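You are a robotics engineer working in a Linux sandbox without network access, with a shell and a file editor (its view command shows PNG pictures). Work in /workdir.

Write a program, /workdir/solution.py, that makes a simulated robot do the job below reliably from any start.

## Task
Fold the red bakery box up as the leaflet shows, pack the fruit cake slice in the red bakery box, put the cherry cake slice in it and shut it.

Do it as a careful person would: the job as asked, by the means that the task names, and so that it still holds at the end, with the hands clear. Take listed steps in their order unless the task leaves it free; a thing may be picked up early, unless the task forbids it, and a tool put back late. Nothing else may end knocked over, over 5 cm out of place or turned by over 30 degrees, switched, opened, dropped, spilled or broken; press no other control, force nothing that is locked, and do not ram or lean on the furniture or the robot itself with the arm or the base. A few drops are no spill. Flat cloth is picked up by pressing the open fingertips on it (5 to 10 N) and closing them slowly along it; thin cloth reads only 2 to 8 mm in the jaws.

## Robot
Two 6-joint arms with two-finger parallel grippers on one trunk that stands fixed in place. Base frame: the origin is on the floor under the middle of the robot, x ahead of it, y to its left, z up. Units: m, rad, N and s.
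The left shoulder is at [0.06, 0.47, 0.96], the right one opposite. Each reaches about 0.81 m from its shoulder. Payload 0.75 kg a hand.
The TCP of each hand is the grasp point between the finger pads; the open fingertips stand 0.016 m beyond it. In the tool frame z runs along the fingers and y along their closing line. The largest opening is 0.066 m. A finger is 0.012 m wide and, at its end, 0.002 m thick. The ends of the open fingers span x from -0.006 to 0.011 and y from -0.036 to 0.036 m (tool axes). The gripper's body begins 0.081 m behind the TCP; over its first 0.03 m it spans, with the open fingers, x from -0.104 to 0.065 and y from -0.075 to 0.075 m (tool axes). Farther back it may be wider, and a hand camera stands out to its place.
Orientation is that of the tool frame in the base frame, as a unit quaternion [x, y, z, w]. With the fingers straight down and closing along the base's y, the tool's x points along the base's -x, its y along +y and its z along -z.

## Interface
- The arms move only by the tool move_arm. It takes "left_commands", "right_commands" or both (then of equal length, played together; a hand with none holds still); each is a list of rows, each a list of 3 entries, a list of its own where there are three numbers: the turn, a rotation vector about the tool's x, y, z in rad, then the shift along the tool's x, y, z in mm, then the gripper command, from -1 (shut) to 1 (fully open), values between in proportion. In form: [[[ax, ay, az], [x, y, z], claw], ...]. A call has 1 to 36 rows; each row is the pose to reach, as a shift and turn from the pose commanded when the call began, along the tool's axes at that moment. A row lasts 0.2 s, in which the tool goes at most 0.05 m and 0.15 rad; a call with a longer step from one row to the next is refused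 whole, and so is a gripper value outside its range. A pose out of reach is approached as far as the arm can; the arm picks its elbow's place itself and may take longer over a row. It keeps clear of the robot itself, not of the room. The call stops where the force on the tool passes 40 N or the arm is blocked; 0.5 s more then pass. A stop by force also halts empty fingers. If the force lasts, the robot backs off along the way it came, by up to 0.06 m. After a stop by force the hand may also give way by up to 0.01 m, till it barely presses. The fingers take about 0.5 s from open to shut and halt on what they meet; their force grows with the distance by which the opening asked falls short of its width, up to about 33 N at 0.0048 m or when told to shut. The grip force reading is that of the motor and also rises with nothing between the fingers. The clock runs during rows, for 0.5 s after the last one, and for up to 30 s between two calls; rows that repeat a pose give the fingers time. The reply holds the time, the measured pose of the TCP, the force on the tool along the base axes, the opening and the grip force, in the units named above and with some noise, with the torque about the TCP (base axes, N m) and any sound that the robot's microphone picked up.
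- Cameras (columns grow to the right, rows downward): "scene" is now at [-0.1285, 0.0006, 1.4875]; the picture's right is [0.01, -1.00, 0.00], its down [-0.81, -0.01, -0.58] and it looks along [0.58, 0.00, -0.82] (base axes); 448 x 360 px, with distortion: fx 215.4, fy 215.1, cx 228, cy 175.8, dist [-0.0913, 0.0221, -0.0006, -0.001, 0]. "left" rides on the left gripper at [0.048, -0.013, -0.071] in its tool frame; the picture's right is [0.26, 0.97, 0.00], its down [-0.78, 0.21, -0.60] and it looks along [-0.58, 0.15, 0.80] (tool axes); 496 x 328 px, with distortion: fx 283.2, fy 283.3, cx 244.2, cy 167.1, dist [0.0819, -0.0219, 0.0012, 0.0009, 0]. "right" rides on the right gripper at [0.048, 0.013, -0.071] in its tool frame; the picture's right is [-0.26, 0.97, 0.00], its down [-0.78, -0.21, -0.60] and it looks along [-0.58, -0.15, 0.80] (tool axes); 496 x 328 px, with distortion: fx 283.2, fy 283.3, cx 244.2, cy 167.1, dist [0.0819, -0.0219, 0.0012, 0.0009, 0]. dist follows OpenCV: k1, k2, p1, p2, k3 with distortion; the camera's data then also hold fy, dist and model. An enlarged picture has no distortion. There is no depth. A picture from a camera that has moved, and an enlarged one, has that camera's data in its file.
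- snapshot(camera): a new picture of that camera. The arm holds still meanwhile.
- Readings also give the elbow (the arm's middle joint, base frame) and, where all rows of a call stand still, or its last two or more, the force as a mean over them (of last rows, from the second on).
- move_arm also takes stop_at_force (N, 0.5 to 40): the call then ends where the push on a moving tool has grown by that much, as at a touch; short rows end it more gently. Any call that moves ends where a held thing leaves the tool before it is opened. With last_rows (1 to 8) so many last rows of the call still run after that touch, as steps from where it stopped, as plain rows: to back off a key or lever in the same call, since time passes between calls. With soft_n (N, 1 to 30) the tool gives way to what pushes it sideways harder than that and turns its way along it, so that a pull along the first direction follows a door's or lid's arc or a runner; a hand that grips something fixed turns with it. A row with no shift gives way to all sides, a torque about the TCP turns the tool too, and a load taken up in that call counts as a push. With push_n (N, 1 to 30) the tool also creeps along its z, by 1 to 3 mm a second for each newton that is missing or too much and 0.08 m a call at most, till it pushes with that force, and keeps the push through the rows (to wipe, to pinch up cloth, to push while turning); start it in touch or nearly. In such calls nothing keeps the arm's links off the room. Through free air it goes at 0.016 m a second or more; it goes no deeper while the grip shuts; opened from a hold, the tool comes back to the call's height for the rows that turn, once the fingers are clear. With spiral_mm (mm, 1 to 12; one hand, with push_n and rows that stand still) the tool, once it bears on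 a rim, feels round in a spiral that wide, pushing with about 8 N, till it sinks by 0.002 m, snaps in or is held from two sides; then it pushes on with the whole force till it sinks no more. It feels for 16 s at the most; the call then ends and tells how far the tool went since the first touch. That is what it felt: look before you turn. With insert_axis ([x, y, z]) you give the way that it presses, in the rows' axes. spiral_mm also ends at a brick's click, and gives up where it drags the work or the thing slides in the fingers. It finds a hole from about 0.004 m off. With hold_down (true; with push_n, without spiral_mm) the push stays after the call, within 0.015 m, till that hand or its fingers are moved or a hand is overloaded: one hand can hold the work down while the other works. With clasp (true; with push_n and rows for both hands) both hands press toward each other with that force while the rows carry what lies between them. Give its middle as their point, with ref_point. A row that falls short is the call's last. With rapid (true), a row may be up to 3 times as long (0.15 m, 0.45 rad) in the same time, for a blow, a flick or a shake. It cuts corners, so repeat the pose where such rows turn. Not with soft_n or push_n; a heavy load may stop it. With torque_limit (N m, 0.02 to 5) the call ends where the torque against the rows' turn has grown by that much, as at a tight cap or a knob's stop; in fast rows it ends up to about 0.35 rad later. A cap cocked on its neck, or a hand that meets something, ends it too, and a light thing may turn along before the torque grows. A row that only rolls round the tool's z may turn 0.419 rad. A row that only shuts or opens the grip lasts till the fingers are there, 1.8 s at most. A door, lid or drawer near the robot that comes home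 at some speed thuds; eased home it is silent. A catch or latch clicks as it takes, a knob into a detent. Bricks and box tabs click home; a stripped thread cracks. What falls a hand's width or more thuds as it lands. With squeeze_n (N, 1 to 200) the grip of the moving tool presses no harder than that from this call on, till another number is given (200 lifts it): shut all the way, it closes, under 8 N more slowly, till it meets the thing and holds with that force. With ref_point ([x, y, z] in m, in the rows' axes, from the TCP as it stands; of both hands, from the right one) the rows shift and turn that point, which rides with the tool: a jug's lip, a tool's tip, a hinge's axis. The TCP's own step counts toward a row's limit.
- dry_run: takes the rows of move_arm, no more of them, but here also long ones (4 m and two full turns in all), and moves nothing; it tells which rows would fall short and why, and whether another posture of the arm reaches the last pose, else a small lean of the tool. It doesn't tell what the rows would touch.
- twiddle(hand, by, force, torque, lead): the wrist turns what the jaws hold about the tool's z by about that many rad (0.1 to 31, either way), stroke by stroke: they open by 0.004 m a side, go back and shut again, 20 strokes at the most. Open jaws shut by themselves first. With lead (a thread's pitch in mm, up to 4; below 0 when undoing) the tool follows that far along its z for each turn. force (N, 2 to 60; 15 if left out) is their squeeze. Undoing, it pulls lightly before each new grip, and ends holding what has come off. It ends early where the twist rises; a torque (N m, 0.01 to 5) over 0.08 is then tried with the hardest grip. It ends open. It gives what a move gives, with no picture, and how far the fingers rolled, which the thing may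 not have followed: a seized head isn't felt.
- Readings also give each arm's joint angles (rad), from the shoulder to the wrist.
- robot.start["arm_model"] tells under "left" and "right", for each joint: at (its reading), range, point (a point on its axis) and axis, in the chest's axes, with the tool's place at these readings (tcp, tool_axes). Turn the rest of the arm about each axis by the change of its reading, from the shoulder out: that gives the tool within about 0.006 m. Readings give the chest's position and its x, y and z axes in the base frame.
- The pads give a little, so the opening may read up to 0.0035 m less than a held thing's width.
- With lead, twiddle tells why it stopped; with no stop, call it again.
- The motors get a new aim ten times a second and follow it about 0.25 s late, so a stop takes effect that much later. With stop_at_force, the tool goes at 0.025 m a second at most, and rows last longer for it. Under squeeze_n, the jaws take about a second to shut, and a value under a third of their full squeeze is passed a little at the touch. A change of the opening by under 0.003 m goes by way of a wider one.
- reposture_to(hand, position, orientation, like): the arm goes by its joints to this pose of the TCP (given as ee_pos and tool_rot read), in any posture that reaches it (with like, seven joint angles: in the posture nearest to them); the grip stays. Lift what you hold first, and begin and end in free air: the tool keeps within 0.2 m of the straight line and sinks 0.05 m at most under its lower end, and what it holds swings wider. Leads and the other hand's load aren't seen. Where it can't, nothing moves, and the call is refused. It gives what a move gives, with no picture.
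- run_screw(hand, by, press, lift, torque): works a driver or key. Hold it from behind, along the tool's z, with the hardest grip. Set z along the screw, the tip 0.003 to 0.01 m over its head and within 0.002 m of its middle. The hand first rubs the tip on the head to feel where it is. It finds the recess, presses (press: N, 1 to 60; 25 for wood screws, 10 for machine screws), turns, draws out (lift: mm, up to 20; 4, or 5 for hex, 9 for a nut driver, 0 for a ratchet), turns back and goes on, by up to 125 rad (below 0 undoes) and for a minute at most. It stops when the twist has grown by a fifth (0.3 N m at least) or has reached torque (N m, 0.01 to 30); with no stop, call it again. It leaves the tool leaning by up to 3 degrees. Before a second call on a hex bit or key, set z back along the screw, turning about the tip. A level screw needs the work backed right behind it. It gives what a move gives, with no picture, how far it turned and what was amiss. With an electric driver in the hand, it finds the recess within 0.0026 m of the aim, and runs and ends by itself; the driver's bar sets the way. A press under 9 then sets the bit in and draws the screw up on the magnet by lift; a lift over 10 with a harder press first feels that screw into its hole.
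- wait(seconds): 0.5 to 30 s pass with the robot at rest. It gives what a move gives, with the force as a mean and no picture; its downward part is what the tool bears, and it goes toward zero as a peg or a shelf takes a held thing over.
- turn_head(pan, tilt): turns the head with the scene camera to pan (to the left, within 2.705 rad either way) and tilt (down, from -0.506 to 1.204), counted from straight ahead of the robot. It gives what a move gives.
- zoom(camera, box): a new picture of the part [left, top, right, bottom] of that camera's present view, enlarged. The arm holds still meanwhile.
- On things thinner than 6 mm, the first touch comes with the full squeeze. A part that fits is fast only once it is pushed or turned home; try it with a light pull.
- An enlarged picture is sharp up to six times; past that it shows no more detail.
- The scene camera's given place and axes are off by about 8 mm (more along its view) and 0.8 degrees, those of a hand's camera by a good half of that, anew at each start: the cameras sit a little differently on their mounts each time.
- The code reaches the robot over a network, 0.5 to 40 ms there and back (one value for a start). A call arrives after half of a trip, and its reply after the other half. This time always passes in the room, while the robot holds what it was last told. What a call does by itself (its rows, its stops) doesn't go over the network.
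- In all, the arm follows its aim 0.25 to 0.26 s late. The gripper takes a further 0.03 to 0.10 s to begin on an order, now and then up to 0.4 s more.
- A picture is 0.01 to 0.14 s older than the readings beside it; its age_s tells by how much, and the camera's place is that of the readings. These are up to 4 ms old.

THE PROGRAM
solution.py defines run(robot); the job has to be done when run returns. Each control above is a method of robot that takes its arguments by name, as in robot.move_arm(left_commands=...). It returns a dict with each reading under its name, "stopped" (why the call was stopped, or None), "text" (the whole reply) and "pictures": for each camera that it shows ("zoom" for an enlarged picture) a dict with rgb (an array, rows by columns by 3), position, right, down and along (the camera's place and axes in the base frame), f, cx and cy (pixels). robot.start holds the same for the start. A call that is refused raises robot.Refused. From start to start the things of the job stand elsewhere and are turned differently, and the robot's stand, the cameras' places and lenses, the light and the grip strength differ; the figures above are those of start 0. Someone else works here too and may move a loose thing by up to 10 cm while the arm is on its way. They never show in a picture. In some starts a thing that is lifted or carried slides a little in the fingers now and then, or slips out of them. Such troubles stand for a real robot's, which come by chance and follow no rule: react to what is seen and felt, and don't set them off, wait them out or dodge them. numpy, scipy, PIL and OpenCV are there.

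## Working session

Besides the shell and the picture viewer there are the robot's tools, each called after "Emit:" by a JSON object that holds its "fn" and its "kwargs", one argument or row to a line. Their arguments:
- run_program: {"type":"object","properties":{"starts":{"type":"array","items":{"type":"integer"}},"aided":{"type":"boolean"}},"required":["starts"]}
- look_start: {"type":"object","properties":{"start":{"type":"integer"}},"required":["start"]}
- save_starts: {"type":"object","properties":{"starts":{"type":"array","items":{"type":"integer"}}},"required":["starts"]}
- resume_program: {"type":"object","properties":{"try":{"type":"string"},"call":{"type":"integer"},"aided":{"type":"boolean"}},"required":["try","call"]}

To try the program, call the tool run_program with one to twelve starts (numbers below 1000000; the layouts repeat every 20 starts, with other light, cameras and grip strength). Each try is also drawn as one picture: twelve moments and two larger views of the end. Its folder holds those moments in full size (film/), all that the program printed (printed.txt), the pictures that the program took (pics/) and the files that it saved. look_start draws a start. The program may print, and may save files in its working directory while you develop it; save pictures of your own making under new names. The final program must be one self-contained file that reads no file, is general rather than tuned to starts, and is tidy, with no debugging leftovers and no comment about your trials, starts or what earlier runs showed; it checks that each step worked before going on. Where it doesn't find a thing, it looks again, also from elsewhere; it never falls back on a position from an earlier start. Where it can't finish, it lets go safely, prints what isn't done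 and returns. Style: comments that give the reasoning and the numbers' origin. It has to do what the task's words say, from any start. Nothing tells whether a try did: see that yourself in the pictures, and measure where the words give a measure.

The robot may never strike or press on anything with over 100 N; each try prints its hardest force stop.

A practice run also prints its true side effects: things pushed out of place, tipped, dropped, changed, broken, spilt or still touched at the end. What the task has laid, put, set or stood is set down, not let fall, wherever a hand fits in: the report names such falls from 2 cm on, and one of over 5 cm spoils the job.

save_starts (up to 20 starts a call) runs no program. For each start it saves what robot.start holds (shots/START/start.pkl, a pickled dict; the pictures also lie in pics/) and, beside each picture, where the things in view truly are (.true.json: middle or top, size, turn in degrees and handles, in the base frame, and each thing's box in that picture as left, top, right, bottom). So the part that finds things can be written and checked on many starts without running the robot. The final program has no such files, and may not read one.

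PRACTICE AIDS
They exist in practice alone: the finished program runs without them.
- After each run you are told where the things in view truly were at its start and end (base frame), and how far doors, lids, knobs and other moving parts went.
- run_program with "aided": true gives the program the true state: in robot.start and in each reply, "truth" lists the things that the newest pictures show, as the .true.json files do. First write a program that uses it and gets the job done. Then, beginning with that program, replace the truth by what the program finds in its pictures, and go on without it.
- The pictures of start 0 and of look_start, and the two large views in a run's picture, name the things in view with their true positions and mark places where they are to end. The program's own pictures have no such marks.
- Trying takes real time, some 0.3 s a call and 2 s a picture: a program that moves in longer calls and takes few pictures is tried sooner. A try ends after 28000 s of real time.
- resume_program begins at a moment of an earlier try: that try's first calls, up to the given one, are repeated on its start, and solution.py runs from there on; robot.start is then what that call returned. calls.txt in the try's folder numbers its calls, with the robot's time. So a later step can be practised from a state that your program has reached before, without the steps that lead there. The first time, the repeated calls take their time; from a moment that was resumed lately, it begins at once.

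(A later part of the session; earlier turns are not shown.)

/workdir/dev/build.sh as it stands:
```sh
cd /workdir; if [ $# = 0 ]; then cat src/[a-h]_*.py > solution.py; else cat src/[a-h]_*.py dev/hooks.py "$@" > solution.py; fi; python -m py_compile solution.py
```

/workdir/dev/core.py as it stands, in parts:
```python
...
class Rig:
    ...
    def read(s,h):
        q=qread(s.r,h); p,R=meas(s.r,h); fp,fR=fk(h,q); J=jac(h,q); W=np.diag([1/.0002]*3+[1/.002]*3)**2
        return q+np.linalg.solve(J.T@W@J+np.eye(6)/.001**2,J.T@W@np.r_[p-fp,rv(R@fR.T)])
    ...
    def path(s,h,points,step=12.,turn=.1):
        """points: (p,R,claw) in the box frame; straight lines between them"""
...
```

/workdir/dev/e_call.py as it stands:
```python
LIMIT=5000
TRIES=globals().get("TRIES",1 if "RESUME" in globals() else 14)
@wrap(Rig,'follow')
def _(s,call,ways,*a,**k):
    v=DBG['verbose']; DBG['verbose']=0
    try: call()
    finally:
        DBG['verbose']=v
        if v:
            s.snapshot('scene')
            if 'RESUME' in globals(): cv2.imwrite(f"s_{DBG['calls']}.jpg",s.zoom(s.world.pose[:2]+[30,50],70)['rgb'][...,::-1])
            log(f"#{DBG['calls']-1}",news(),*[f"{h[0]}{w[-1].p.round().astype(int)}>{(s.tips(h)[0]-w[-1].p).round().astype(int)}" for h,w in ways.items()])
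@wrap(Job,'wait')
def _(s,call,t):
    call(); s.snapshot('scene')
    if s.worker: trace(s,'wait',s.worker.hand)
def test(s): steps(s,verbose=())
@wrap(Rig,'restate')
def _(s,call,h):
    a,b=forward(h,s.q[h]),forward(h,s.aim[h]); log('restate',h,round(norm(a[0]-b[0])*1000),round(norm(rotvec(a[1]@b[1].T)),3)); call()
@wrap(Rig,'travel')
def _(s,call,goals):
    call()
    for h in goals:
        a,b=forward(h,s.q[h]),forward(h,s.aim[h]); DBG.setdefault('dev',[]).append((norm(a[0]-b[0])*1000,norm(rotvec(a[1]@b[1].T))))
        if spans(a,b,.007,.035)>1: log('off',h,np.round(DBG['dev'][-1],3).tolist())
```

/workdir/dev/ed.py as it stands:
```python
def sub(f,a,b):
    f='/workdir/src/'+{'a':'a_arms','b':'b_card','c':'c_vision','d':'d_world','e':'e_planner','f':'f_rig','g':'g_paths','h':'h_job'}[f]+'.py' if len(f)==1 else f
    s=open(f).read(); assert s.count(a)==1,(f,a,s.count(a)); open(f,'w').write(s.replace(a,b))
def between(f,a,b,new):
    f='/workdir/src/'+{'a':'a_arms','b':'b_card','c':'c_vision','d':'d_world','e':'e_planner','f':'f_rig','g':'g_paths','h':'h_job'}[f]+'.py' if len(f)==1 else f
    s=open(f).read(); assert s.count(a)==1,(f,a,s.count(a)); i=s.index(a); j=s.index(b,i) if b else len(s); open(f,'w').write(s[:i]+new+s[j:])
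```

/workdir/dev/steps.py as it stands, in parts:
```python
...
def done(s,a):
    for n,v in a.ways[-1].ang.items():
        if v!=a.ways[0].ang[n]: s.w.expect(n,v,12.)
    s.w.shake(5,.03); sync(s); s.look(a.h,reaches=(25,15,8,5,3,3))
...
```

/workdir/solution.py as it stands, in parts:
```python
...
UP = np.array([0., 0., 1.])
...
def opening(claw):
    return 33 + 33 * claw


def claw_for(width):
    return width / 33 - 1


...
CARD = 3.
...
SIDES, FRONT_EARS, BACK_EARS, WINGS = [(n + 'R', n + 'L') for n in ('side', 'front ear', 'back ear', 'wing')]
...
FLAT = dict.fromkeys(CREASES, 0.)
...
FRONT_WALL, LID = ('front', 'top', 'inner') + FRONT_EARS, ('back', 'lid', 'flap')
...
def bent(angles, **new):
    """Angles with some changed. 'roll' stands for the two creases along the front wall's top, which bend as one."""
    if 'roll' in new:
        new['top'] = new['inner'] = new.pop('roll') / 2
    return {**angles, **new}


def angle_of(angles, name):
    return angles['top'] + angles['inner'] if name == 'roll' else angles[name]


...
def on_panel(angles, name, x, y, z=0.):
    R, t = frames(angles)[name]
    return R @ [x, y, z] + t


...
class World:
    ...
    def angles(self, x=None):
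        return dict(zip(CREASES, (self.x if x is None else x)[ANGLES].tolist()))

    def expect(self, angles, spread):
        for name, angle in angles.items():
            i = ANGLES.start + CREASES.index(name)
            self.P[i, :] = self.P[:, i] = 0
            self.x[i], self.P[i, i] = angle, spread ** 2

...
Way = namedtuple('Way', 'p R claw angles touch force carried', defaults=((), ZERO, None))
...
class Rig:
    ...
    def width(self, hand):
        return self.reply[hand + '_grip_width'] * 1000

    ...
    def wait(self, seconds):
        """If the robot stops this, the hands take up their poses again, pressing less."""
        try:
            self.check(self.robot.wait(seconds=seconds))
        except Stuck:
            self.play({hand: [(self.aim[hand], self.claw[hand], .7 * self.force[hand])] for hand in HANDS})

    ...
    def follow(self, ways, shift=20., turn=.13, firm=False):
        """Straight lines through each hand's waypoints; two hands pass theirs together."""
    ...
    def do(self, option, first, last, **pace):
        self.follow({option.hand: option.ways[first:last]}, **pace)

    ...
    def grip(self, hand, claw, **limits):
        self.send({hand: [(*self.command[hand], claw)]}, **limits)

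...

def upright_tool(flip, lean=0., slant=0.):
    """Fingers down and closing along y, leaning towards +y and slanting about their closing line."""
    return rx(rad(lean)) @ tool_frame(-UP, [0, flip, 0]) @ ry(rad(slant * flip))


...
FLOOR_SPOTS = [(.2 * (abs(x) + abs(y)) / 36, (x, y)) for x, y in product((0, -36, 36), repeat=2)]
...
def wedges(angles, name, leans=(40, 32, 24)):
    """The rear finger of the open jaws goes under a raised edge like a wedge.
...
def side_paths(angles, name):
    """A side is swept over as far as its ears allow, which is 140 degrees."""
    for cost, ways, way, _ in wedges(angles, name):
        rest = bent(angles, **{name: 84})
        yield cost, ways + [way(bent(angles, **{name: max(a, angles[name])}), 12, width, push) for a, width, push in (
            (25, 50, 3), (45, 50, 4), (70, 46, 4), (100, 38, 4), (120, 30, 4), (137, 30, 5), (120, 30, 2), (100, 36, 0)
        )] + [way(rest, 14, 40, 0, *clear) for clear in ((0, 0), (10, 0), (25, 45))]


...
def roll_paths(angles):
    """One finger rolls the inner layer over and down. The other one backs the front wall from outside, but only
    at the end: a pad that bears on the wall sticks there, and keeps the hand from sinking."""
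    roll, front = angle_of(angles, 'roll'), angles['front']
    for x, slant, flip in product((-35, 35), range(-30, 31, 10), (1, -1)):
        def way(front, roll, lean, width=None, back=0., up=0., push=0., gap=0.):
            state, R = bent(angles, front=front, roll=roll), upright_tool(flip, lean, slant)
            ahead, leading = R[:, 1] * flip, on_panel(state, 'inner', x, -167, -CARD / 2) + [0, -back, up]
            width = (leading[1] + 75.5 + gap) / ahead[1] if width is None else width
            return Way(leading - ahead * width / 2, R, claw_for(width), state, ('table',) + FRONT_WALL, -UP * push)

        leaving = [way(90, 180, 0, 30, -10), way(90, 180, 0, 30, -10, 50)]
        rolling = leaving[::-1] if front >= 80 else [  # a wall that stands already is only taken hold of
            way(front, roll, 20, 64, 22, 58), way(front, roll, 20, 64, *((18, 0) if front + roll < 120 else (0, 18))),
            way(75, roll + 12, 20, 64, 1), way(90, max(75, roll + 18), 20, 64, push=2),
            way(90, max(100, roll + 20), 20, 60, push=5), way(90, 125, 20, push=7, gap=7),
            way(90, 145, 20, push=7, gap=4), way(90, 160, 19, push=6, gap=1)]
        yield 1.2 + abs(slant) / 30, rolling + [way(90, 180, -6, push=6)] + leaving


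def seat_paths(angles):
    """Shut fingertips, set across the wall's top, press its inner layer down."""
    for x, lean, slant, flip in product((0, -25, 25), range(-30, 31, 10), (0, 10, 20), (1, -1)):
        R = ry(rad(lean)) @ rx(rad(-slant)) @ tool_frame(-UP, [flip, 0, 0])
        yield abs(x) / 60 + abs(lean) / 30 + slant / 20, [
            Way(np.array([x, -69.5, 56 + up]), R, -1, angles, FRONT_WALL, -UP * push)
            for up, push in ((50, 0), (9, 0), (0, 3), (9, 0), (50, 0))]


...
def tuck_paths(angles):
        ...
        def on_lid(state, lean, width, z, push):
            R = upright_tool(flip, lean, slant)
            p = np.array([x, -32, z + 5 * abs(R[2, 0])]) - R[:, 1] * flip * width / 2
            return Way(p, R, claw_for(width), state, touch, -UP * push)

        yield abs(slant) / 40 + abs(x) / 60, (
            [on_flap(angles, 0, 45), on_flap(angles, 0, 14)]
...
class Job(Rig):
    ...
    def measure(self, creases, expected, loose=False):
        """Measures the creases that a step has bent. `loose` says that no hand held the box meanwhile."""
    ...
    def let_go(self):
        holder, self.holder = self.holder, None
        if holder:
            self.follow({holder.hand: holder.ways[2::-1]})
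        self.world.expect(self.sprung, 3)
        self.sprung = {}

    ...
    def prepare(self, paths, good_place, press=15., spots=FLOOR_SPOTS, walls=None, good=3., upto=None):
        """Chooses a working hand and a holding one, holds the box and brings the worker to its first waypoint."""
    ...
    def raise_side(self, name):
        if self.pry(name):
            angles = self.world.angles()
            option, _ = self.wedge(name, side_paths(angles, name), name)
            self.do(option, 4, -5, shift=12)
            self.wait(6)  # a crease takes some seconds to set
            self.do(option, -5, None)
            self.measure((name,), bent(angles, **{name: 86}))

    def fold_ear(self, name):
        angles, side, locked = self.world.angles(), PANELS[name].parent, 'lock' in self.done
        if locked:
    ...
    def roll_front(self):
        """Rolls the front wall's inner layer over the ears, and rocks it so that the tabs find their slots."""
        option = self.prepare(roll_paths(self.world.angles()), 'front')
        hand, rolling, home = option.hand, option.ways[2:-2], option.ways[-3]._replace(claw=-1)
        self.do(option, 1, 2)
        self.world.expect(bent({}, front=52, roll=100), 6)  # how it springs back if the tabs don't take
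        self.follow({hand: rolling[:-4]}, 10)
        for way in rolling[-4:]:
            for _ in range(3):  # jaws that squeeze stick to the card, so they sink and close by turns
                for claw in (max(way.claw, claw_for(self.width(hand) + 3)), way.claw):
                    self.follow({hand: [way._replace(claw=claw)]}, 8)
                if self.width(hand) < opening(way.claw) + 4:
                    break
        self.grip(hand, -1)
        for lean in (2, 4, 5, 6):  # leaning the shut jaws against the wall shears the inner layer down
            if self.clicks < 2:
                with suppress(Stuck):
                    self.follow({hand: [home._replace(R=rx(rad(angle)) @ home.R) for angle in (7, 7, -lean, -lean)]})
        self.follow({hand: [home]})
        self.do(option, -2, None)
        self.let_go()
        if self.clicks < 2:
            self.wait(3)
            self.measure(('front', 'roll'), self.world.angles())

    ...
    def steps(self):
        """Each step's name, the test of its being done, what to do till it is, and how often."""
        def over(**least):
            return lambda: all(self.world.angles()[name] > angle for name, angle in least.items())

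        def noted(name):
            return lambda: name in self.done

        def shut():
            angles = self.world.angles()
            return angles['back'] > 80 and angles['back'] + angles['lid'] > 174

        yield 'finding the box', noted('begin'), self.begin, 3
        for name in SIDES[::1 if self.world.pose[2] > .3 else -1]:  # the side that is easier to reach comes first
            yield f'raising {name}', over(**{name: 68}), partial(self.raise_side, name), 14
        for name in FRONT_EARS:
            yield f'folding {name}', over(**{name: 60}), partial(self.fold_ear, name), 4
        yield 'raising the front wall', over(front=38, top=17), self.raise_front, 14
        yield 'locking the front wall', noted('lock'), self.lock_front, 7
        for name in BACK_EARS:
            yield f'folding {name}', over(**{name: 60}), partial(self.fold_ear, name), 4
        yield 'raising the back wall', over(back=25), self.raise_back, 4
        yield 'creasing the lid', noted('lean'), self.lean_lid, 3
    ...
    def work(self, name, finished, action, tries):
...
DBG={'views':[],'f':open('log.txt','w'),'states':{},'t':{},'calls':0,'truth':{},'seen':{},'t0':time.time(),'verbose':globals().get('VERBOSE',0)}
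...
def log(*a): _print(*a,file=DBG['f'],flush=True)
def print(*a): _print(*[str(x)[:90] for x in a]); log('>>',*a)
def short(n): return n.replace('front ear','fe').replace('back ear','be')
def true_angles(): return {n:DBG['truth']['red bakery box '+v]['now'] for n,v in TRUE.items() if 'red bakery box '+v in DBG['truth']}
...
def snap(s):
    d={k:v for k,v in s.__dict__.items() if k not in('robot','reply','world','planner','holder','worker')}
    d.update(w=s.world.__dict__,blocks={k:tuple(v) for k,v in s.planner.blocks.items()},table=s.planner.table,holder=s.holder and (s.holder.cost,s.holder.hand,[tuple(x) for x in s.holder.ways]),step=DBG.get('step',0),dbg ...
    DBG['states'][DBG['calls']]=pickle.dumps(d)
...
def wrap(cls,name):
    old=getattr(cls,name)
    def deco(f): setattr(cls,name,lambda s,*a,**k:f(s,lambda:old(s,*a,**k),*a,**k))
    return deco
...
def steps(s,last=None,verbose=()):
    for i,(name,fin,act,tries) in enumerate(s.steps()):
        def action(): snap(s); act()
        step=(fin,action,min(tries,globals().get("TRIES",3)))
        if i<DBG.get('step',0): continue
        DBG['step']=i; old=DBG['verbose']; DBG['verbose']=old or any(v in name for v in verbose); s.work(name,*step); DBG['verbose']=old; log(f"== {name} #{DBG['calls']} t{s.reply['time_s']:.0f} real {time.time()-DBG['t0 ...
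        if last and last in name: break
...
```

```bash
cd /workdir; for s in 3006 3026 3033 3046 3053; do f=runs/129_start$s/log.txt; echo "--- $s"; grep "measured side" $f | cut -c1-60 | tail -2; grep "wait top" $f | cut -c1-80;  awk '/== raising the front/{p=1} p' $f | grep -v "^off\|restate" | grep "=\|plan\|!!" | sed 's/r\[[^>]*\]>/>/; s/ <[^>]*>//' | cut -c1-110 | head -34; done
```

```text
--- 3006
#200 t226 measured sideL 81(82) feL 78(79) [345. 148.  -1.] 
#385 t372 measured sideR 80(88) feR 82(90) feL 78(90) front 
#228 wait top=26 r[  29 -139   78] F[ 0 -6 -6] w50.0
#305 wait top=96 inner=10 r[  26 -126    3] F[ -6 -23  12] w2.2
== raising the front wall #326 t324 real 450
#326 plan r1.7/g26/az90t20[-35,-85,64] l0.9/g18/az-120t12[36,36,4] 0s
#338 sideR=84 feR=114 feL=111 front=92 top=61 inner=25 >[ 1 -1  6]
#340 sideL=85 top=59 inner=32 >[ 4  4 15]
#342 sideR=88 sideL=87 front=91 top=65 >[ 4  8 14]
#344 sideR=92 feR=102 feL=90 front=89 top=70 inner=48 >[3 5 7]
#346 sideR=89 feR=90 top=88 inner=60 >[ 0 -2 -6]
#350 top=93 inner=67 >[-1 -1 -6]
#352 top=94 >[-2  3 -4]
#354 front=90 top=70 inner=103 >[-2 -1 -3]
#356 front=89 top=75 inner=94 >[-3  0 -6]
#358 front=90 top=69 inner=108 >[-3 -3 -6]
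#360 grip inner=111 r[-38 -74  12] F[ 3  3 13] w9.1
#361 top=75 inner=105 >[-3 -3 -6]
!! 365 stopped in row 6 (right hand): the force on the tool passed its limit at 40 N (the readings are from af
#369 top=77 inner=104 >[0 0 1]
#371 top=75 inner=105 >[-2  0 -3]
#373 inner=104 >[1 1 1]
#385 plan l0.1/g62/az0t0[0,-70,56] 0s
#392 front=90 l[  0 -70  56]>[-1  1 -1]
!! 394 heard: click, click
#394 top=83 inner=96 l[  0 -70  56]>[-1  1 -2]
== locking the front wall #402 t384 real 536
--- 3026
#235 t251 measured sideL 78(79) feL 77(78) [351. 146.   4.] 
#426 t405 measured sideR 79(88) sideL 77(88) feR 79(90) feL 
#344 wait top=91 inner=5 r[   0 -126    3] F[ -4 -23   9] w2.0
== raising the front wall #365 t354 real 502
#365 plan r1.7/g31/az90t20[-35,-87,67] l0.9/g19/az-120t12[36,36,4] 0s
#377 sideR=83 sideL=83 feR=114 feL=114 front=93 top=65 inner=16 >[1 0 7]
#379 top=61 inner=28 >[ 4  2 17]
#381 sideR=90 sideL=92 feR=99 feL=107 front=89 top=80 >[3 5 9]
#383 feR=93 top=78 inner=32 >[ 3  6 14]
#385 feR=90 feL=90 top=96 inner=53 >[ 0 -2 -2]
#387 top=96 >[-1 -1 -1]
#389 inner=63 >[-1  0 -2]
#393 sideL=89 front=90 top=75 inner=92 >[-2  2  2]
#395 front=89 top=80 inner=86 >[-2  2  1]
#397 front=90 top=73 inner=96 >[-2  2  1]
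#399 front=89 top=77 inner=90 >[-2  2  1]
#401 front=90 top=72 inner=100 >[-2  1  1]
#403 grip top=69 inner=111 r[-36 -72  19] F[4 4 8] w8.6
#404 top=76 inner=105 >[-1 -1  0]
#406 top=78 inner=102 >[-1 -2  0]
#408 top=77 inner=103 >[-1 -1  0]
#410 top=78 inner=102 >[ 0 -2  0]
#412 top=73 inner=107 >[-1 -1 -2]
#414 top=70 inner=109 >[-1  0  0]
#426 plan l0.1/g62/az0t0[0,-70,56] 0s
#447 plan r1.8/g25/az0t10[-35,-71,18] l0.9/g19/az-90t12[36,36,3] 0s
--- 3033
#180 t201 measured sideR 82(82) feR 76(79) [350. 115.   4.] 
#197 t224 measured sideL 82(82) feL 79(79) [350. 112.   4.] 
#229 wait top=33 r[   1 -136   78] F[ 0 -3 -5] w50.0
== raising the front wall #307 t322 real 467
#315 grip sideR=88 feR=84 front=43 l[75  0 23] F[ 6 -5  8] w2.1
#318 sideR=82 feR=79 l[111 -18  92]>[0 0 0]
#307 plan r2.0/g22/az63t22[-35,-85,64] l0.4/g31/az0t0[76,25,27] 17s
#328 grip sideR=88 feR=84 l[75 26 23] F[ 5 -5  8] w2.1
#334 sideL=89 feR=90 feL=91 front=88 top=93 inner=14 >[-1 -1 -6]
#336 top=97 inner=24 >[-3  0 -7]
#338 inner=33 >[-3  2 -7]
#340 inner=47 >[ -4  -1 -10]
#342 inner=56 >[ -5  -2 -11]
#346 inner=63 >[-4  0 -8]
#348 top=96 >[-5  4 -5]
#350 front=90 top=74 inner=96 >[-5  2 -5]
#352 front=89 top=77 inner=92 >[-6  1 -9]
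!! 354 stopped in row 1 (right hand): the held thing left the tool; the commanded pose is now the measured one
#357 top=78 inner=102 >[ -6   0 -10]
#359 grip front=90 r[-41 -71   9] F[ -5 -10   2] w9.1
!! 360 heard: click, click
#360 sideR=92 top=80 inner=101 >[-5  1 -5]
#364 front=90 inner=100 >[1 0 2]
#367 plan l0.1/g62/az0t0[0,-70,56] 0s
#377 top=83 inner=96 l[  0 -70  56]>[-1  1  0]
#379 top=84 inner=95 l[  0 -70 106]>[0 0 4]
== locking the front wall #385 t386 real 559
--- 3046
#153 t171 measured sideR 79(80) feR 79(79) [346. 139.  -2.] 
#179 t213 measured sideL 80(81) feL 82(81) [368. 100.  -3.] 
== raising the front wall #309 t312 real 451
#309 plan r1.7/g32/az90t20[-35,-87,66] l0.9/g18/az-120t12[36,36,4] 0s
#321 sideR=87 sideL=87 feR=106 feL=104 front=91 top=73 inner=21 >[2 1 1]
#323 sideL=90 feR=90 feL=89 front=88 top=96 inner=23 >[-1 -2 -5]
#325 sideR=90 inner=30 >[-3  0 -5]
#327 top=97 inner=38 >[-4  0 -5]
#329 front=88 inner=49 >[-5 -1 -7]
#333 inner=62 >[-4  0 -6]
#337 front=90 top=70 inner=102 >[-3  0 -1]
#339 front=89 top=78 inner=91 >[-4  0 -3]
#341 front=90 top=69 inner=107 >[-3 -1 -2]
#343 grip inner=111 r[-38 -73  16] F[-2 -5  9] w8.9
#344 top=75 inner=106 >[-3 -2 -3]
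#346 top=78 inner=103 >[-2 -3 -2]
#348 top=79 inner=102 >[-2 -3 -2]
!! 350 heard: click, click
#354 front=90 inner=100 >[-2  1 -1]
#357 plan l0.1/g62/az0t0[0,-70,56] 0s
#367 top=85 inner=94 l[  0 -70  56]>[-2  1 -1]
#369 top=86 l[  0 -70 106]>[-1  0 -2]
== locking the front wall #375 t366 real 530
--- 3053
#287 t306 measured sideR 81(82) front -0(21) top 8(15) [352.
#289 t306 measured sideL 81(82) front -0(21) top 8(15) [352.
#362 wait top=97 r[   1 -127    3] F[ -7 -26  11] w2.0
== raising the front wall #377 t379 real 585
#377 plan r1.7/g33/az90t20[-35,-85,64] l0.8/g19/az-120t12[36,36,4] 0s
#391 sideR=84 feR=114 feL=114 front=92 top=68 inner=16 >[2 0 6]
#393 sideL=85 top=64 inner=27 >[ 4  1 15]
#395 sideR=92 sideL=88 feR=112 feL=94 front=89 top=79 inner=24 >[ 3  5 10]
#397 top=77 inner=28 >[ 3  7 16]
!! 399 stopped in row 1 (right hand): the held thing left the tool; the commanded pose is now the measured one
#402 feR=90 feL=90 front=88 top=89 inner=58 >[ 0 -3 -3]
#404 top=90 >[-1 -2 -3]
#406 top=93 inner=68 >[-1 -2 -4]
#408 top=95 inner=66 >[-2  3 -1]
#410 sideR=89 front=90 top=75 inner=93 >[-2  1  0]
#412 front=90 top=82 inner=83 >[-2  2 -2]
!! 414 stopped in row 1 (right hand): the held thing left the tool; the commanded pose is now the measured one
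#417 top=80 inner=101 >[-1 -3 -3]
#419 grip front=90 top=78 inner=102 r[-36 -73  15] F[-1 -4  6] w8.7
!! 420 heard: click, click
#420 top=80 inner=100 >[-1 -3 -2]
#424 front=90 >[1 1 2]
#427 plan l0.5/g62/az0t0[0,-70,56] 0s
#436 inner=99 l[  0 -70  56]>[-1  2  0]
#438 top=81 inner=98 l[  0 -70 106]>[0 1 1]
== locking the front wall #444 t435 real 677
```

```bash
cd /workdir; tail -22 runs/129_start3026/log.txt | cut -c1-200; grep -n "measured side" -B3 runs/129_start3013/log.txt | head -24 | cut -c1-160; sed -n 1,75p src/b_card.py
```

```text
#426 plan l0.1/g62/az0t0[0,-70,56] 0s
#430  l[  0 -70  65]>[ 0 -1  0]
#433  l[  0 -70  56]>[0 1 0]
#435  l[  0 -70  56]>[0 0 0]
#437  l[  0 -70  56]>[0 0 0]
#439  l[  0 -70  56]>[0 0 0]
#441  l[  0 -70 106]>[ 0 -2  0]
#447 t419 measured front 87(90) top 80(70) inner 100(108) [353.  97.  10.] 
#447 plan r1.8/g25/az0t10[-35,-71,18] l0.9/g19/az-90t12[36,36,3] 0s
#452  l[36 38 15]>[2 0 2]
#454  l[36 36  3]>[0 4 0]
#457  r[-35 -71  18]>[-1 -3 -1]
^^^^^^^^^^^^
  File "solution.py", line 2646, in <lambda>
    def deco(f): setattr(cls,name,lambda s,*a,**k:f(s,lambda:old(s,*a,**k),*a,**k))
                                                  ~^^^^^^^^^^^^^^^^^^^^^^^^^^^^^^^
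  File "solution.py", line 2717, in _
    log(f"#{DBG['calls']-1}",news(),*[f"{h[0]}{w[-1].p.round().astype(int)}>{(s.tips(h)[0]-w[-1].p).round().astype(int)}" for h,w in ways.items()])
                                               ~^^^^
IndexError: list index out of range

END 619 426.9 {'move_arm': (224, 388), 'snapshot': (152, 95), 'zoom': (69, 37), 'wait': (12, 59), 'reposture_to': (2, 2)} 
1-== finding the box #12 t11 real 14
2-#12 plan l0.5/g16/az180t6[102,0,3] 0s
3-#32 wait sideR=26 <421 214 z1 63 t0> l[96  0 15] F[ 2  5 18] w47.6
4:#39 t40 measured sideR 7(9) [418. 212.  62.] sideR=9 <418 211 z2 62 t0>
5-#48 moved l0.6/g65/az0t0[0,0,3] [360. 140.  62.] [359. 137.  57.]  <360 135 z1 57 t0>
6-#39 plan l0.4/g36/az180t40[118,0,17] r0.9/g34/az30t24[-30,0,5] 13s
7-#68 wait sideR=140 feR=-12 beR=-12 <361 138 z1 58 t0> l[35  0 38] F[4 4 8] w29.4
8:#72 t75 measured sideR 82(82) [361. 140.  58.] sideR=82 feR=-0 beR=-0
9-== raising sideR #72 t75 real 98
10-#72 plan l0.6/g47/az0t6[-102,0,3] 0s
11-#92 wait sideL=26 <364 144 z1 58 t0> l[-96   2  13] F[ 0 -8 16] w47.8
12:#100 t107 measured sideL 8(9) [366. 149.  58.] sideL=9 <366 148 z1 58 t0>
13-#100 plan r1.7/g24/az0t32[-116,0,15] l0.7/g14/az-150t12[30,0,4] 1s
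14-#120 wait sideL=129 r[-35   0  35] F[ -5 -11   5] w29.9
15:#126 t137 measured sideL 76(75) [366. 147.  58.] sideL=75
--
17-#136 moved l0.5/g33/az0t0[76,0,27] [340. 110.   4.] [338. 105.   5.]  <339 104 z1 5 t0>
18-#126 plan r1.0/g25/az60t22[90,-109,33] l1.2/g17/az-90t20[76,25,27] 19s
19-#148 wait sideR=90 feR=133 <335 103 z1 5 t0> r[ 45 -48  28] F[ -6 -12   4] w0.1
20:#155 t177 measured sideR 82(82) feR 75(77) [336. 103.   5.] sideR=82 feR=77
--
23-#155 plan r1.5/g24/az120t37[-97,-109,33] l0.6/g26/az0t0[-76,25,27] 20s
24-off right [8.479, 0.013]
25-#176 wait sideL=89 feL=130 r[-45 -48  26] F[-6 -9  4] w0.1
# ------------------------------------------------------------------------------------------------------ things

# Sizes measured in pictures of the things as they lie on the table.
CARD = 3.
BOARD, SLICE = (130, 190, 10), (100, 48, 20)

Panel = namedtuple('Panel', 'parent hinge axis outline')


def mirrored(points):
    return [(-x, y) for x, y in points]


def symmetric(points):
    return points + mirrored(points)[::-1]


def pair_of(name, parents, hinge, axis, outline):
    return {name + 'R': Panel(parents[0], hinge, axis, outline),
            name + 'L': Panel(parents[-1], (-hinge[0], hinge[1]), (axis[0], -axis[1]), mirrored(outline))}


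# The flat blank. A crease's angle is 0 when flat and 90 in the finished box. The front wall is double: 'top' is
# the strip along its upper edge, and 'inner' the layer whose tabs click into the floor.
SIDES, FRONT_EARS, BACK_EARS, WINGS = [(n + 'R', n + 'L') for n in ('side', 'front ear', 'back ear', 'wing')]
PANELS = {
    'floor': Panel(None, (0, 0), (1, 0), symmetric([(76.5, -74), (76.5, 74)])),
    **pair_of('side', ['floor'], (76.5, 0), (0, -1), [(76.5, -70.7), (127.8, -70.7), (127.8, 70.7), (76.5, 70.7)]),
    **pair_of('front ear', SIDES, (0, -70.7), (-1, 0),
              [(80, -70.7), (80, -130.3), (116.5, -130.3), (126.3, -111.5), (126.3, -70.7)]),
    **pair_of('back ear', SIDES, (0, 70.7), (1, 0),
              [(80, 70.7), (80, 129.3), (116.5, 129.3), (126.3, 110), (126.3, 70.7)]),
    'front': Panel('floor', (0, -74), (-1, 0), symmetric([(78, -74), (78, -125.2)])),
    'top': Panel('front', (0, -125.2), (-1, 0), symmetric([(74.5, -125.2), (74.5, -132)])),
    'inner': Panel('top', (0, -132), (-1, 0), symmetric([(74, -132), (71.3, -181.2)])),
    'back': Panel('floor', (0, 74), (1, 0), symmetric([(77.5, 74), (77.5, 125.2)])),
    'lid': Panel('back', (0, 125.2), (1, 0), symmetric([(72.5, 125.2), (72.5, 263.2)])),
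    **pair_of('wing', ['lid'], (72, 0), (0, -1),
              [(72, 131.5), (80, 133.7), (88, 138.7), (96, 146.7), (104, 157), (116, 178), (116, 239.5), (72, 257)]),
    'flap': Panel('lid', (0, 263.2), (1, 0), symmetric([(68, 263.2), (56.5, 307)]))}
NAMES = list(PANELS)
CREASES = NAMES[1:]
RIMS = {name: half_planes(panel.outline) for name, panel in PANELS.items()}
FLAT = dict.fromkeys(CREASES, 0.)
SHUT = {'back': 89, 'lid': 91, 'flap': 88}
FRONT_WALL, LID = ('front', 'top', 'inner') + FRONT_EARS, ('back', 'lid', 'flap')


def family(name):
    """A panel and all that hangs on it."""
    return (name,) + tuple(m for child in CREASES if PANELS[child].parent == name for m in family(child))


def moved_by(creases):
    return [name for name in NAMES if any(name in family('top' if c == 'roll' else c) for c in creases)]


def bent(angles, **new):
    """Angles with some changed. 'roll' stands for the two creases along the front wall's top, which bend as one."""
    if 'roll' in new:
        new['top'] = new['inner'] = new.pop('roll') / 2
    return {**angles, **new}


def angle_of(angles, name):
    return angles['top'] + angles['inner'] if name == 'roll' else angles[name]


def between_states(first, last, count):
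    return [{k: first[k] + (last[k] - first[k]) * t for k in first} for t in np.linspace(0, 1, count)]


def exact_frames(angles):
    """For each panel the turn and shift that take the flat blank (z = 0 in mid card) into the box frame."""
    found = {'floor': (np.eye(3), UP * CARD / 2)}
```

```bash
cd /workdir; sed -n 25,56p src/g_paths.py; sed -n 120,210p src/e_planner.py; for d in runs/125_* runs/12[0-4]_*; do [ -f $d/log.txt ] && { echo -n "$(basename $d): "; awk '/== raising the front/{exit} /measured side/' $d/log.txt | grep -o "side[RL] [0-9]*([0-9]*) fe" | sed 's/ fe//' | tr '\n' ' '; awk '/== raising the front/{p=1} /== locking/{exit} p' $d/log.txt | grep -o "plan [rl][^ ]* [rl][^ ]*\|click, click\|heard: click$\|plan [rl][^ ]* [0-9]*s" | sed 's/plan [rl][^[]*\[[-0-9,]*\] [rl][^[]*\(\[[-0-9,]*\]\)/ROLL\1/; s/plan.*/seat/; s/click, click/CC/' | tr '\n' ' '; echo; }; done 2>/dev/null | cut -c1-170
```

```text
def standing_walls(angles):
    return tuple(name for name in SIDES if angles[name] > 70) + (('front',) if angles['inner'] > 80 else ())


def wall_grips(angles, walls):
    """Three waypoints: over a standing wall, astride it, and shut on it at half its height."""
    for name, along, slant, flip in product(walls, (0, -12, 12, -25, 25, -50, 50), range(-50, 51, 10), (1, -1)):
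        if name == 'front':
            R, p, touch = upright_tool(flip, 0, slant), np.array([along, -70.6, 29]), FRONT_WALL
            above = p + UP * 55
        else:
            R, touch = tool_frame(-UP, [flip, 0, 0]) @ ry(rad(slant)), (name,)
            p = np.array([PANELS[name].hinge[0], along, 27])
            above = p - R[:, 2] * 65
        yield .1 + abs(slant) / 40 + abs(along) / 150, [
            Way(at, R, claw, angles, touch) for at, claw in ((above, claw_for(36)), (p, claw_for(36)), (p, -1))]


FLOOR_SPOTS = [(.2 * (abs(x) + abs(y)) / 36, (x, y)) for x, y in product((0, -36, 36), repeat=2)]


def hold_paths(spots, states, walls=()):
    """The box slides at a touch, so one hand holds it: by pressing on its floor, or by a wall."""
    for R, (cost, xy) in product(orientations(), spots):
        p = np.array([*xy, CARD - (SHUT_FINGERS @ R[2]).min()])
        yield cost + tilt_of(R) / 40, ([Way(p - R[:, 2] * away, R, -1, states[0], ('table',)) for away in (70, 12)]
                                       + [Way(p, R, -1, angles, ('table',)) for angles in states])
    for cost, ways in wall_grips(states[0], walls):
        yield cost, ways + [ways[2]._replace(angles=angles) for angles in states[1:]]


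def move_paths(angles, goal):
        return option.gap >= 3

    def best(self, options):
        found = min(islice(filter(self.clear, options), 12), key=lambda option: option.cost, default=None)
        if found is None:
            raise Stuck('no hand reaches')
        return found

    def pair(self, firsts, seconds, together=False, least=8., upto=None):
        """The best two options of different hands that keep clear of each other, and their cost.

        The second stands at its last waypoint while the first passes its waypoints (`upto` so many), unless they
        move together."""
        best, limit, radii = None, 7., ROUGH_HAND[:, 3:] + ROUGH_HAND[:, 3]
        for hand in HANDS:
            others = [b for b in seconds if b.hand != hand]
            if not others:
                continue
            rough = np.array([b.rough if together else b.rough[-1:] for b in others])
            costs = np.array([b.cost for b in others])
            for a in firsts:
                if a.hand != hand or a.cost + costs.min() > limit or not self.clear(a):
                    continue
                near = np.flatnonzero(a.cost + costs < limit)
                if not len(near):
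                    continue
                gaps = np.min([cdist(rough[near, k * together].reshape(-1, 3), at).reshape(-1, *radii.shape) - radii
                               for k, at in enumerate(a.rough[:upto])], axis=(0, 2, 3))
                bounds, tries = np.where(gaps > least + 6, a.cost + costs[near] + crowding(gaps - 8), np.inf), 0
                for j in np.argsort(bounds):
                    b = others[near[j]]
                    if bounds[j] >= limit or tries > 12:
                        break
                    if not self.clear(b):
                        costs[near[j]] = np.inf
                        continue
                    tries += 1
                    gap = min(map(apart, a.spheres[:upto], b.spheres if together else repeat(b.spheres[-1])))
                    cost = a.cost + b.cost + crowding(gap)
                    if gap >= least and cost < limit:
                        best, limit = (a, b), cost - .1
        if best is None:
            raise Stuck('no room for both hands')
        return limit, best

    def route(self, hand, start, goal, claws, other):
        """Joint angles from start to goal that keep clear of the room, the box and the other arm, or None."""
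        angles = self.world.angles()

        def raised(q, height):
            p, R = forward(hand, q)
            new = inverse(hand, p + UP * height, R)
            fine = new[2] > .45 and new[4] > .2 and (np.abs(new) < Q_HIGH - .05)[3:].all()
            return new if fine and np.abs(new - q).max() < .9 else q - [0, height / .45, 0, 0, 0, 0]

        def backed(q):
            p, R = forward(hand, q)
            new = inverse(hand, p - R[:, 2] * .04, R)
            return new if np.abs(new - q).max() < .6 else q

        def gap(q, claw):
            spheres = self.spheres(hand, q, claw)
            return min(apart(spheres, other) - 5, *self.gaps(spheres, angles).values())

        if apart(self.spheres(hand, goal, claws[1]), other) < 6:
            return None
        first, last = gap(start, claws[0]), gap(goal, claws[1])
        detours = ([[], [raised(goal, .06)]] + [[raised(start, h), raised(goal, h)] for h in (.06, .12, .2)]
                   + [[raised(start, h), PARKED[hand] - [0, lift, 0, 0, 0, 0], raised(goal, h)]
                      for lift in (0, .3) for h in (.08, .2)]
                   + [[backed(start), raised(backed(start), h), raised(backed(goal), h), backed(goal)]
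                      for h in (.06, .15)])
        for margin, detour in product((20, 8, 0), detours):
            line = joint_line(hand, [start] + detour + [goal])
            # Near its ends the way can be no wider than it is there. The jaws take four rows to move.
            if all(gap(q, claw) > min(margin, first - 2 + 4 * i, last - 2 + 4 * (len(line) - i))
                   for i, q in enumerate(line[:-1], 1) for claw in set(claws[i > 4:])):
                return line
        return None


def joint_line(hand, corners):
    """Straight lines in joint space, in steps that fit a row."""
    line = []
    for a, b in zip(corners, corners[1:]):
        (p0, R0), (p1, R1) = forward(hand, a), forward(hand, b)
        count = int(max(norm(p1 - p0) / .04, norm(rotvec(R1 @ R0.T)) / .135, np.abs(b - a).max() / .15)) + 1
        line += list(np.linspace(a, b, count + 1)[1:])
    return line


125_start2001: sideR 81(82) sideL 80(81) ROLL[76,12,27] CC seat 
125_start2003: sideR 82(82) sideL 80(81) ROLL[36,36,4] CC seat 
125_start2005: sideR 82(82) sideL 81(80) ROLL[76,25,27] CC seat 
125_start2008: sideR 82(82) sideL 79(80) ROLL[36,36,4] CC seat 
125_start2010: sideR 78(79) sideL 80(80) ROLL[76,25,27] CC seat 
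125_start2012: sideR 81(82) sideL 81(82) ROLL[76,25,27] CC seat 
125_start2014: sideR 83(83) sideL 80(80) ROLL[76,25,27] CC seat 
125_start2016: sideR 82(83) sideL 79(80) ROLL[76,25,27] CC seat 
125_start2018: sideR 79(79) sideL 79(79) ROLL[36,36,4] seat CC 
125_start2019: sideR 79(79) sideL 80(80) ROLL[76,25,27] CC seat 
125_start2028: sideR 82(83) sideL 78(79) ROLL[76,25,27] CC seat 
125_start2038: sideR 79(79) sideL 80(81) ROLL[76,25,27] CC seat 
120_start138: sideR 79(79) sideL 80(80) ROLL[76,25,27] CC seat 
120_start148: sideR 82(82) sideL 79(80) 
121_start1016: 
122_start1016: 
123_start1016: 
124_start1016: 
```

```bash
cd /workdir; sed -n 210,293p src/h_job.py; sed -n 8,21p src/h_job.py; cat dev/ed.py; grep -n "failed" src/e_planner.py
```

```text
        self.touched(hand, z, opening(way.claw))

    def let_go(self):
        holder, self.holder = self.holder, None
        if holder:
            self.follow({holder.hand: holder.ways[2::-1]})
        self.world.expect(self.sprung, 3)
        self.sprung = {}

    def move_box(self, option):
        hand, ways, world = option.hand, option.ways, self.world
        self.let_go()
        self.ready(option, parked=[OTHER[hand]])
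        self.check_box()
        self.look(hand)
        self.do(option, 1, 2)
        slid, force = ways[2].touch[0] == 'table', ZERO
        if slid:
            force = -UP * self.bear(option, 15) + unit(ways[5].p - ways[2].p) * 5
        else:
            self.grip(hand, -1)
        p0, R0 = self.tips(hand)
        self.follow({hand: [way._replace(force=force) for way in ways[3:6]]}, 12, .08)
        p1, R1 = self.tips(hand)
        self.do(option, 6, None)
        turn = 0 if slid else rotvec(R1 @ R0.T)[2]
        world.x[BOX] += np.r_[(rz(world.pose[2]) @ (p1 - rz(turn) @ p0))[:2], turn]
        world.box_may_have_moved(8)
        self.goal.clear()
        self.find_box()
        self.look(hand)

    def places(self, good_place, rim):
        """Places with room for the box and a free way to them, those near the good one first."""
        planner, here, angles = self.planner, self.world.pose, self.world.angles()
        now, tried = outline(angles)[::2], []
        least = min(5, planner.room(here, now) - 3)
        turns = rad(np.arange(-20, 61, 6)) if standing_walls(angles) else [here[2]]
        grid = np.array(list(product(range(310, 480, 10), range(0, 240, 10), turns)))
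        for pose in grid[np.argsort(pose_change(grid - [*good_place[:2], rad(good_place[2])]))]:
            if (all(pose_change(pose - other) > 19 for other in tried) and planner.room(pose, rim) > 10
                    and all(planner.room(here + (pose - here) * t, now) > least for t in (.2, .4, .6, .8))):
                tried.append(pose)
                yield pose

    def arrange(self, choose, states, good_place, good=3.):
        """choose() gives a cost and the hands' options. Where these are poor, the box is moved to a better place."""
        world, planner, rim = self.world, self.planner, np.vstack([outline(state)[::2] for state in states])

        def rate(pose):
            kept, world.x[BOX] = world.pose, pose
            try:
                return choose()
            except Stuck:
                return np.inf, None
            finally:
                world.x[BOX] = kept

        for moves in range(4):
            here = world.pose
            cost, options = rate(here)
            cost = cost if planner.room(here, rim) > 3 else np.inf
            if cost < good + moves:
                return options
            least, lead = cost - .7, None
            for count, pose in enumerate(islice(self.places(GOOD_PLACE[good_place], rim), 30)):
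                there = rate(pose)[0]
                if there < least:
                    paths = move_paths(world.angles(), relative(here, pose))
                    try:
                        lead = planner.best(planner.options(HANDS, paths, .5))
                    except Stuck:
                        continue
                    least = there
                if lead and least < good - .3 + .12 * max(0, count - 6):
                    break
            if lead is None:
                break
            self.move_box(lead)
        options = rate(world.pose)[1]
        if options is None:
            raise Stuck('there is no place for the box at which the hands reach it')
        return options



class Job(Rig):

    def __init__(self, robot):
        super().__init__(robot)
        self.holder = self.worker = self.board = None  # the options that the hands are at; the board's pose
        self.sprung = {}  # the angle that a side, held upright in the jaws, will spring back to
        self.slices = {}  # the pose and the height of the ground of each slice that has been seen
        self.fallen = set()  # slices that have slipped out of the jaws
        self.done = set()  # steps that leave nothing to be measured later

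    # Finding things

def sub(f,a,b):
    f='/workdir/src/'+{'a':'a_arms','b':'b_card','c':'c_vision','d':'d_world','e':'e_planner','f':'f_rig','g':'g_paths','h':'h_job'}[f]+'.py' if len(f)==1 else f
    s=open(f).read(); assert s.count(a)==1,(f,a,s.count(a)); open(f,'w').write(s.replace(a,b))
def between(f,a,b,new):
    f='/workdir/src/'+{'a':'a_arms','b':'b_card','c':'c_vision','d':'d_world','e':'e_planner','f':'f_rig','g':'g_paths','h':'h_job'}[f]+'.py' if len(f)==1 else f
    s=open(f).read(); assert s.count(a)==1,(f,a,s.count(a)); i=s.index(a); j=s.index(b,i) if b else len(s); open(f,'w').write(s[:i]+new+s[j:])
41:        self.world, self.blocks, self.table, self.failed = world, {}, None, []
96:            for tried in self.failed:  # what has just failed gives way to something a little different
```

```bash
cd /workdir; cat > /tmp/p1.py <<'EOF'
exec(open('/workdir/dev/ed.py').read())
sub('g','''    """A side is swept over as far as its ears allow, which is 140 degrees."""
    for cost, ways, way, _ in wedges(angles, name):
        rest = bent(angles, **{name: 84})
        yield cost, ways + [way(bent(angles, **{name: max(a, angles[name])}), 12, width, push) for a, width, push in (
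            (25, 50, 3), (45, 50, 4), (70, 46, 4), (100, 38, 4), (120, 30, 4), (137, 30, 5), (120, 30, 2), (100, 36, 0)
        )] + [way(rest, 14, 40, 0, *clear) for clear in ((0, 0), (10, 0), (25, 45))]
''','''    """A side is swept over as far as its ears allow, which is 140 degrees: harder, if one sweep has fallen short."""
    sweep = ((25, 50, 3), (45, 50, 4), (70, 46, 4), (100, 38, 4), (120, 30, 4),
             (137, 30, 9 if angles[name] > STANDING else 5), (120, 30, 2), (100, 36, 0))
    for cost, ways, way, _ in wedges(angles, name):
        yield cost, (ways + [way(bent(angles, **{name: max(a, angles[name])}), 12, *rest) for a, *rest in sweep]
                     + [way(bent(angles, **{name: 84}), 14, 40, 0, *clear) for clear in ((0, 0), (10, 0), (25, 45))])
''')
sub('g','''def upright_tool(flip, lean=0., slant=0.):''','''# A side that leans out lifts the tip of its ear, by 0.8 mm a degree, into the way of the front wall's inner layer.
# From UPRIGHT on, that layer can press the tip down again; from STANDING on, a hand can hold the side upright.
STANDING, UPRIGHT = 68., 77.5


def upright_tool(flip, lean=0., slant=0.):''')
between('g','''        leaving = [way(90, 180, 0, 30, -10)''','''def seat_paths''','''        def behind(front, roll, lean, width, back=0., up=0., push=0.):
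            state, R = bent(angles, front=front, roll=roll), upright_tool(flip, lean, slant)
            rear = on_panel(state, 'front', x, -113, -CARD / 2) + [0, -back, up]
            return Way(rear + R[:, 1] * flip * width / 2, R, claw_for(width), state, touch, np.array([0, push, 0]))

        leaving = [way(90, 180, 0, 30, -10), way(90, 180, 0, 30, -10, 50)]
        down = [way(90, 125, 20, push=7, gap=7), way(90, 145, 20, push=7, gap=4), way(90, 160, 19, push=6, gap=1)]
        if front >= 80:  # a wall that stands already is only taken hold of
            rolling = leaving[::-1]
        elif front + roll < 120:  # the push on the inner layer brings the wall up with it
            rolling = [way(front, roll, 20, 64, 22, 58), way(front, roll, 20, 64, 18), way(75, roll + 12, 20, 64, 1),
                       way(90, max(75, roll + 18), 20, 64, push=2), way(90, 100, 20, 60, push=5)] + down
        else:  # a layer that has sprung back lies on the ears, so the rear finger has to bring the wall up first
            rolling = [behind(front, roll, 34, 62, 14, 58), behind(front, roll, 34, 62, 12),
                       behind(72, 95, 32, 58, push=2), behind(89, 85, 26, 48, push=5),
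                       way(90, 100, 20, push=6, gap=3)] + down
        yield 1.2 + abs(slant) / 30, rolling + [way(90, 180, -6, push=6)] + leaving


''')
sub('g','''    roll, front = angle_of(angles, 'roll'), angles['front']
    for x, slant''','''    roll, front, touch = angle_of(angles, 'roll'), angles['front'], ('table',) + FRONT_WALL
    for x, slant''')
sub('g','''claw_for(width), state, ('table',) + FRONT_WALL, -UP * push)

        def behind''','''claw_for(width), state, touch, -UP * push)

        def behind''')
sub('h','''            self.do(option, -5, None)
            self.measure((name,), bent(angles, **{name: 86}))
''','''            self.do(option, -5, None)
            if angles[name] > STANDING:  # it has had its second sweep
                self.done.add(name)
            self.measure((name,), bent(angles, **{name: 86}))
''')
sub('h','''        option = self.prepare(roll_paths(self.world.angles()), 'front')
''','''        angles = self.world.angles()
        # Held by a side rather than by its floor, the box doesn't turn, and one of the ears is out of the way.
        option = self.prepare(roll_paths(angles), 'front', spots=[(cost + 2, xy) for cost, xy in FLOOR_SPOTS],
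                              walls=tuple(name for name in SIDES if angles[name] < UPRIGHT - 1.5) or SIDES, good=3.5)
''')
sub('h','''        self.follow({hand: [home]})
        self.do(option, -2, None)
''','''        if self.clicks < 2:  # jaws that are righted while shut would shear the tabs out of their slots again
            self.grip(hand, claw_for(20))
        self.follow({hand: [home._replace(claw=self.claw[hand])]})
        self.do(option, -2, None)
''')
sub('h','''        def noted(name):
            return lambda: name in self.done
''','''        def noted(name):
            return lambda: name in self.done

        def raised(side):
            return lambda: self.world.angles()[side] > (STANDING if side in self.done else UPRIGHT)
''')
sub('h','''over(**{name: 68}), partial(self.raise_side''','''raised(name), partial(self.raise_side''')
EOF
python /tmp/p1.py; sed -i 's/for h,w in ways.items()\])$/for h,w in ways.items() if w])/' dev/e_call.py
cat > dev/e_front.py <<'EOF'
LIMIT=1500
def test(s):
    b=DBG['truth']['red bakery box']['centre']; DBG['force']=min(abs(b[0]-.375)+abs(b[1]-.222),abs(b[0]-.422)+abs(b[1]-.218))>.004 if 'RESUME' not in globals() else False; log('force',DBG['force'])
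    for i,(name,fin,act,tries) in enumerate(s.steps()):
        if i<DBG.get('step',0): continue
        def action(): snap(s); act()
        DBG['step']=i; DBG['verbose']='locking' in name
        s.work(name,fin,action,min(tries,4) if 'locking' in name else tries); log(f"== {name} #{DBG['calls']} t{s.reply['time_s']:.0f} real {time.time()-DBG['t0']:.0f}")
        if 'locking' in name: break
@wrap(Job,'roll_front')
def _(s,call):
    if not DBG['force']: return call()
    DBG['force']=False; angles=s.world.angles(); v=DBG['verbose']; DBG['verbose']=0
    option = s.prepare(roll_paths(angles), 'front', spots=[(cost + 2, xy) for cost, xy in FLOOR_SPOTS], walls=SIDES, good=3.5)
    hand, rolling, home = option.hand, option.ways[2:-2], option.ways[-3]._replace(claw=-1)
    s.do(option, 1, 2); s.world.expect(bent({}, front=52, roll=100), 6); s.follow({hand: rolling[:-4]}, 10)
    for way in rolling[-4:-1]:
        for _ in range(3):
            for claw in (max(way.claw, claw_for(s.width(hand) + 3)), way.claw): s.follow({hand: [way._replace(claw=claw)]}, 8)
            if s.width(hand) < opening(way.claw) + 4: break
    s.grip(hand,-1); s.wait(2); s.do(option,-2,None); s.let_go(); s.wait(3); s.measure(('front','roll'),s.world.angles()); DBG['verbose']=v
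def news():
    old=DBG['seen']; new={k:v for k,v in true_angles().items() if abs(v-old.get(k,0))>(.9 if DBG['verbose'] and k in('top','inner','front') else 2.4)}; old.update(new); out=' '.join(f'{short(k)}={v:.0f}' for k,v in new.items())
    b=DBG['truth'].get('red bakery box')
    if b:
        v=np.r_[np.array(b['centre'])*1000-[0,0,740],b['yaw'],b['tilt']]
        if np.abs(v-old.get('box',999)).max()>2.5: old['box']=v; out+=' <%.0f %.0f z%.0f %.0f t%.0f>'%tuple(v)
    return out
EOF
sh dev/build.sh; awk 'length>120' solution.py; cat > /tmp/t1.py <<'EOF'
import sys; sys.path.insert(0,'/workdir')
exec(open('/workdir/solution.py').read())
np.set_printoptions(precision=0,suppress=True)
a=bent(FLAT,sideR=82,sideL=80,front=52,roll=105,**dict.fromkeys(FRONT_EARS,79))
for c,ways in roll_paths(a):
    if abs(c-1.2)<1e-6:
        for w in ways:
            ah=w.R[:,1]*np.sign(w.R[1,1]); wd=opening(w.claw)
            print('rear',(w.p-ah*wd/2)[1:],'lead',(w.p+ah*wd/2)[1:],'crease',on_panel(w.angles,'top',0,-125.2,0)[1:],'edge',on_panel(w.angles,'inner',0,-181,0)[1:],round(wd))
        break
print(len(next(side_paths(bent(FLAT,sideL=75),'sideL'))[1]))
EOF
python /tmp/t1.py
```

```text
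rear [-113.   89.] lead [-62. 124.] crease [-106.   42.] edge [-59.  68.] 62
rear [-111.   31.] lead [-60.  66.] crease [-106.   42.] edge [-59.  68.] 62
rear [-87.  38.] lead [-38.  69.] crease [-90.  50.] edge [-39.  67.] 58
rear [-76.  40.] lead [-33.  62.] crease [-75.  53.] edge [-22.  63.] 48
rear [-78.  36.] lead [-34.  52.] crease [-74.  53.] edge [-21.  49.] 47
rear [-82.  21.] lead [-38.  37.] crease [-74.  53.] edge [-28.  28.] 47
rear [-80.  15.] lead [-46.  27.] crease [-74.  53.] edge [-39.  15.] 35
rear [-76.  14.] lead [-54.  22.] crease [-74.  53.] edge [-51.   8.] 24
rear [-76.  19.] lead [-66.  18.] crease [-74.  53.] edge [-67.   4.] 10
rear [-86.  18.] lead [-56.  18.] crease [-74.  53.] edge [-67.   4.] 30
rear [-86.  68.] lead [-56.  68.] crease [-74.  53.] edge [-67.   4.] 30
15
```

```bash
cd /workdir; cat > /tmp/p2.py <<'EOF'
exec(open('/workdir/dev/ed.py').read())
sub('g','''[behind(front, roll, 34, 62, 14, 58), behind(front, roll, 34, 62, 12),
                       behind(72, 95, 32, 58, push=2), behind(89, 85, 26, 48, push=5),''','''[behind(front, roll, 40, 56, 14, 58), behind(front, roll, 40, 56, 12),
                       behind(72, 95, 36, 54, push=2), behind(89, 85, 27, 48, push=5),''')
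EOF
python /tmp/p2.py; sh dev/build.sh dev/e_call.py dev/e_front.py
```

```text
(no output)
```

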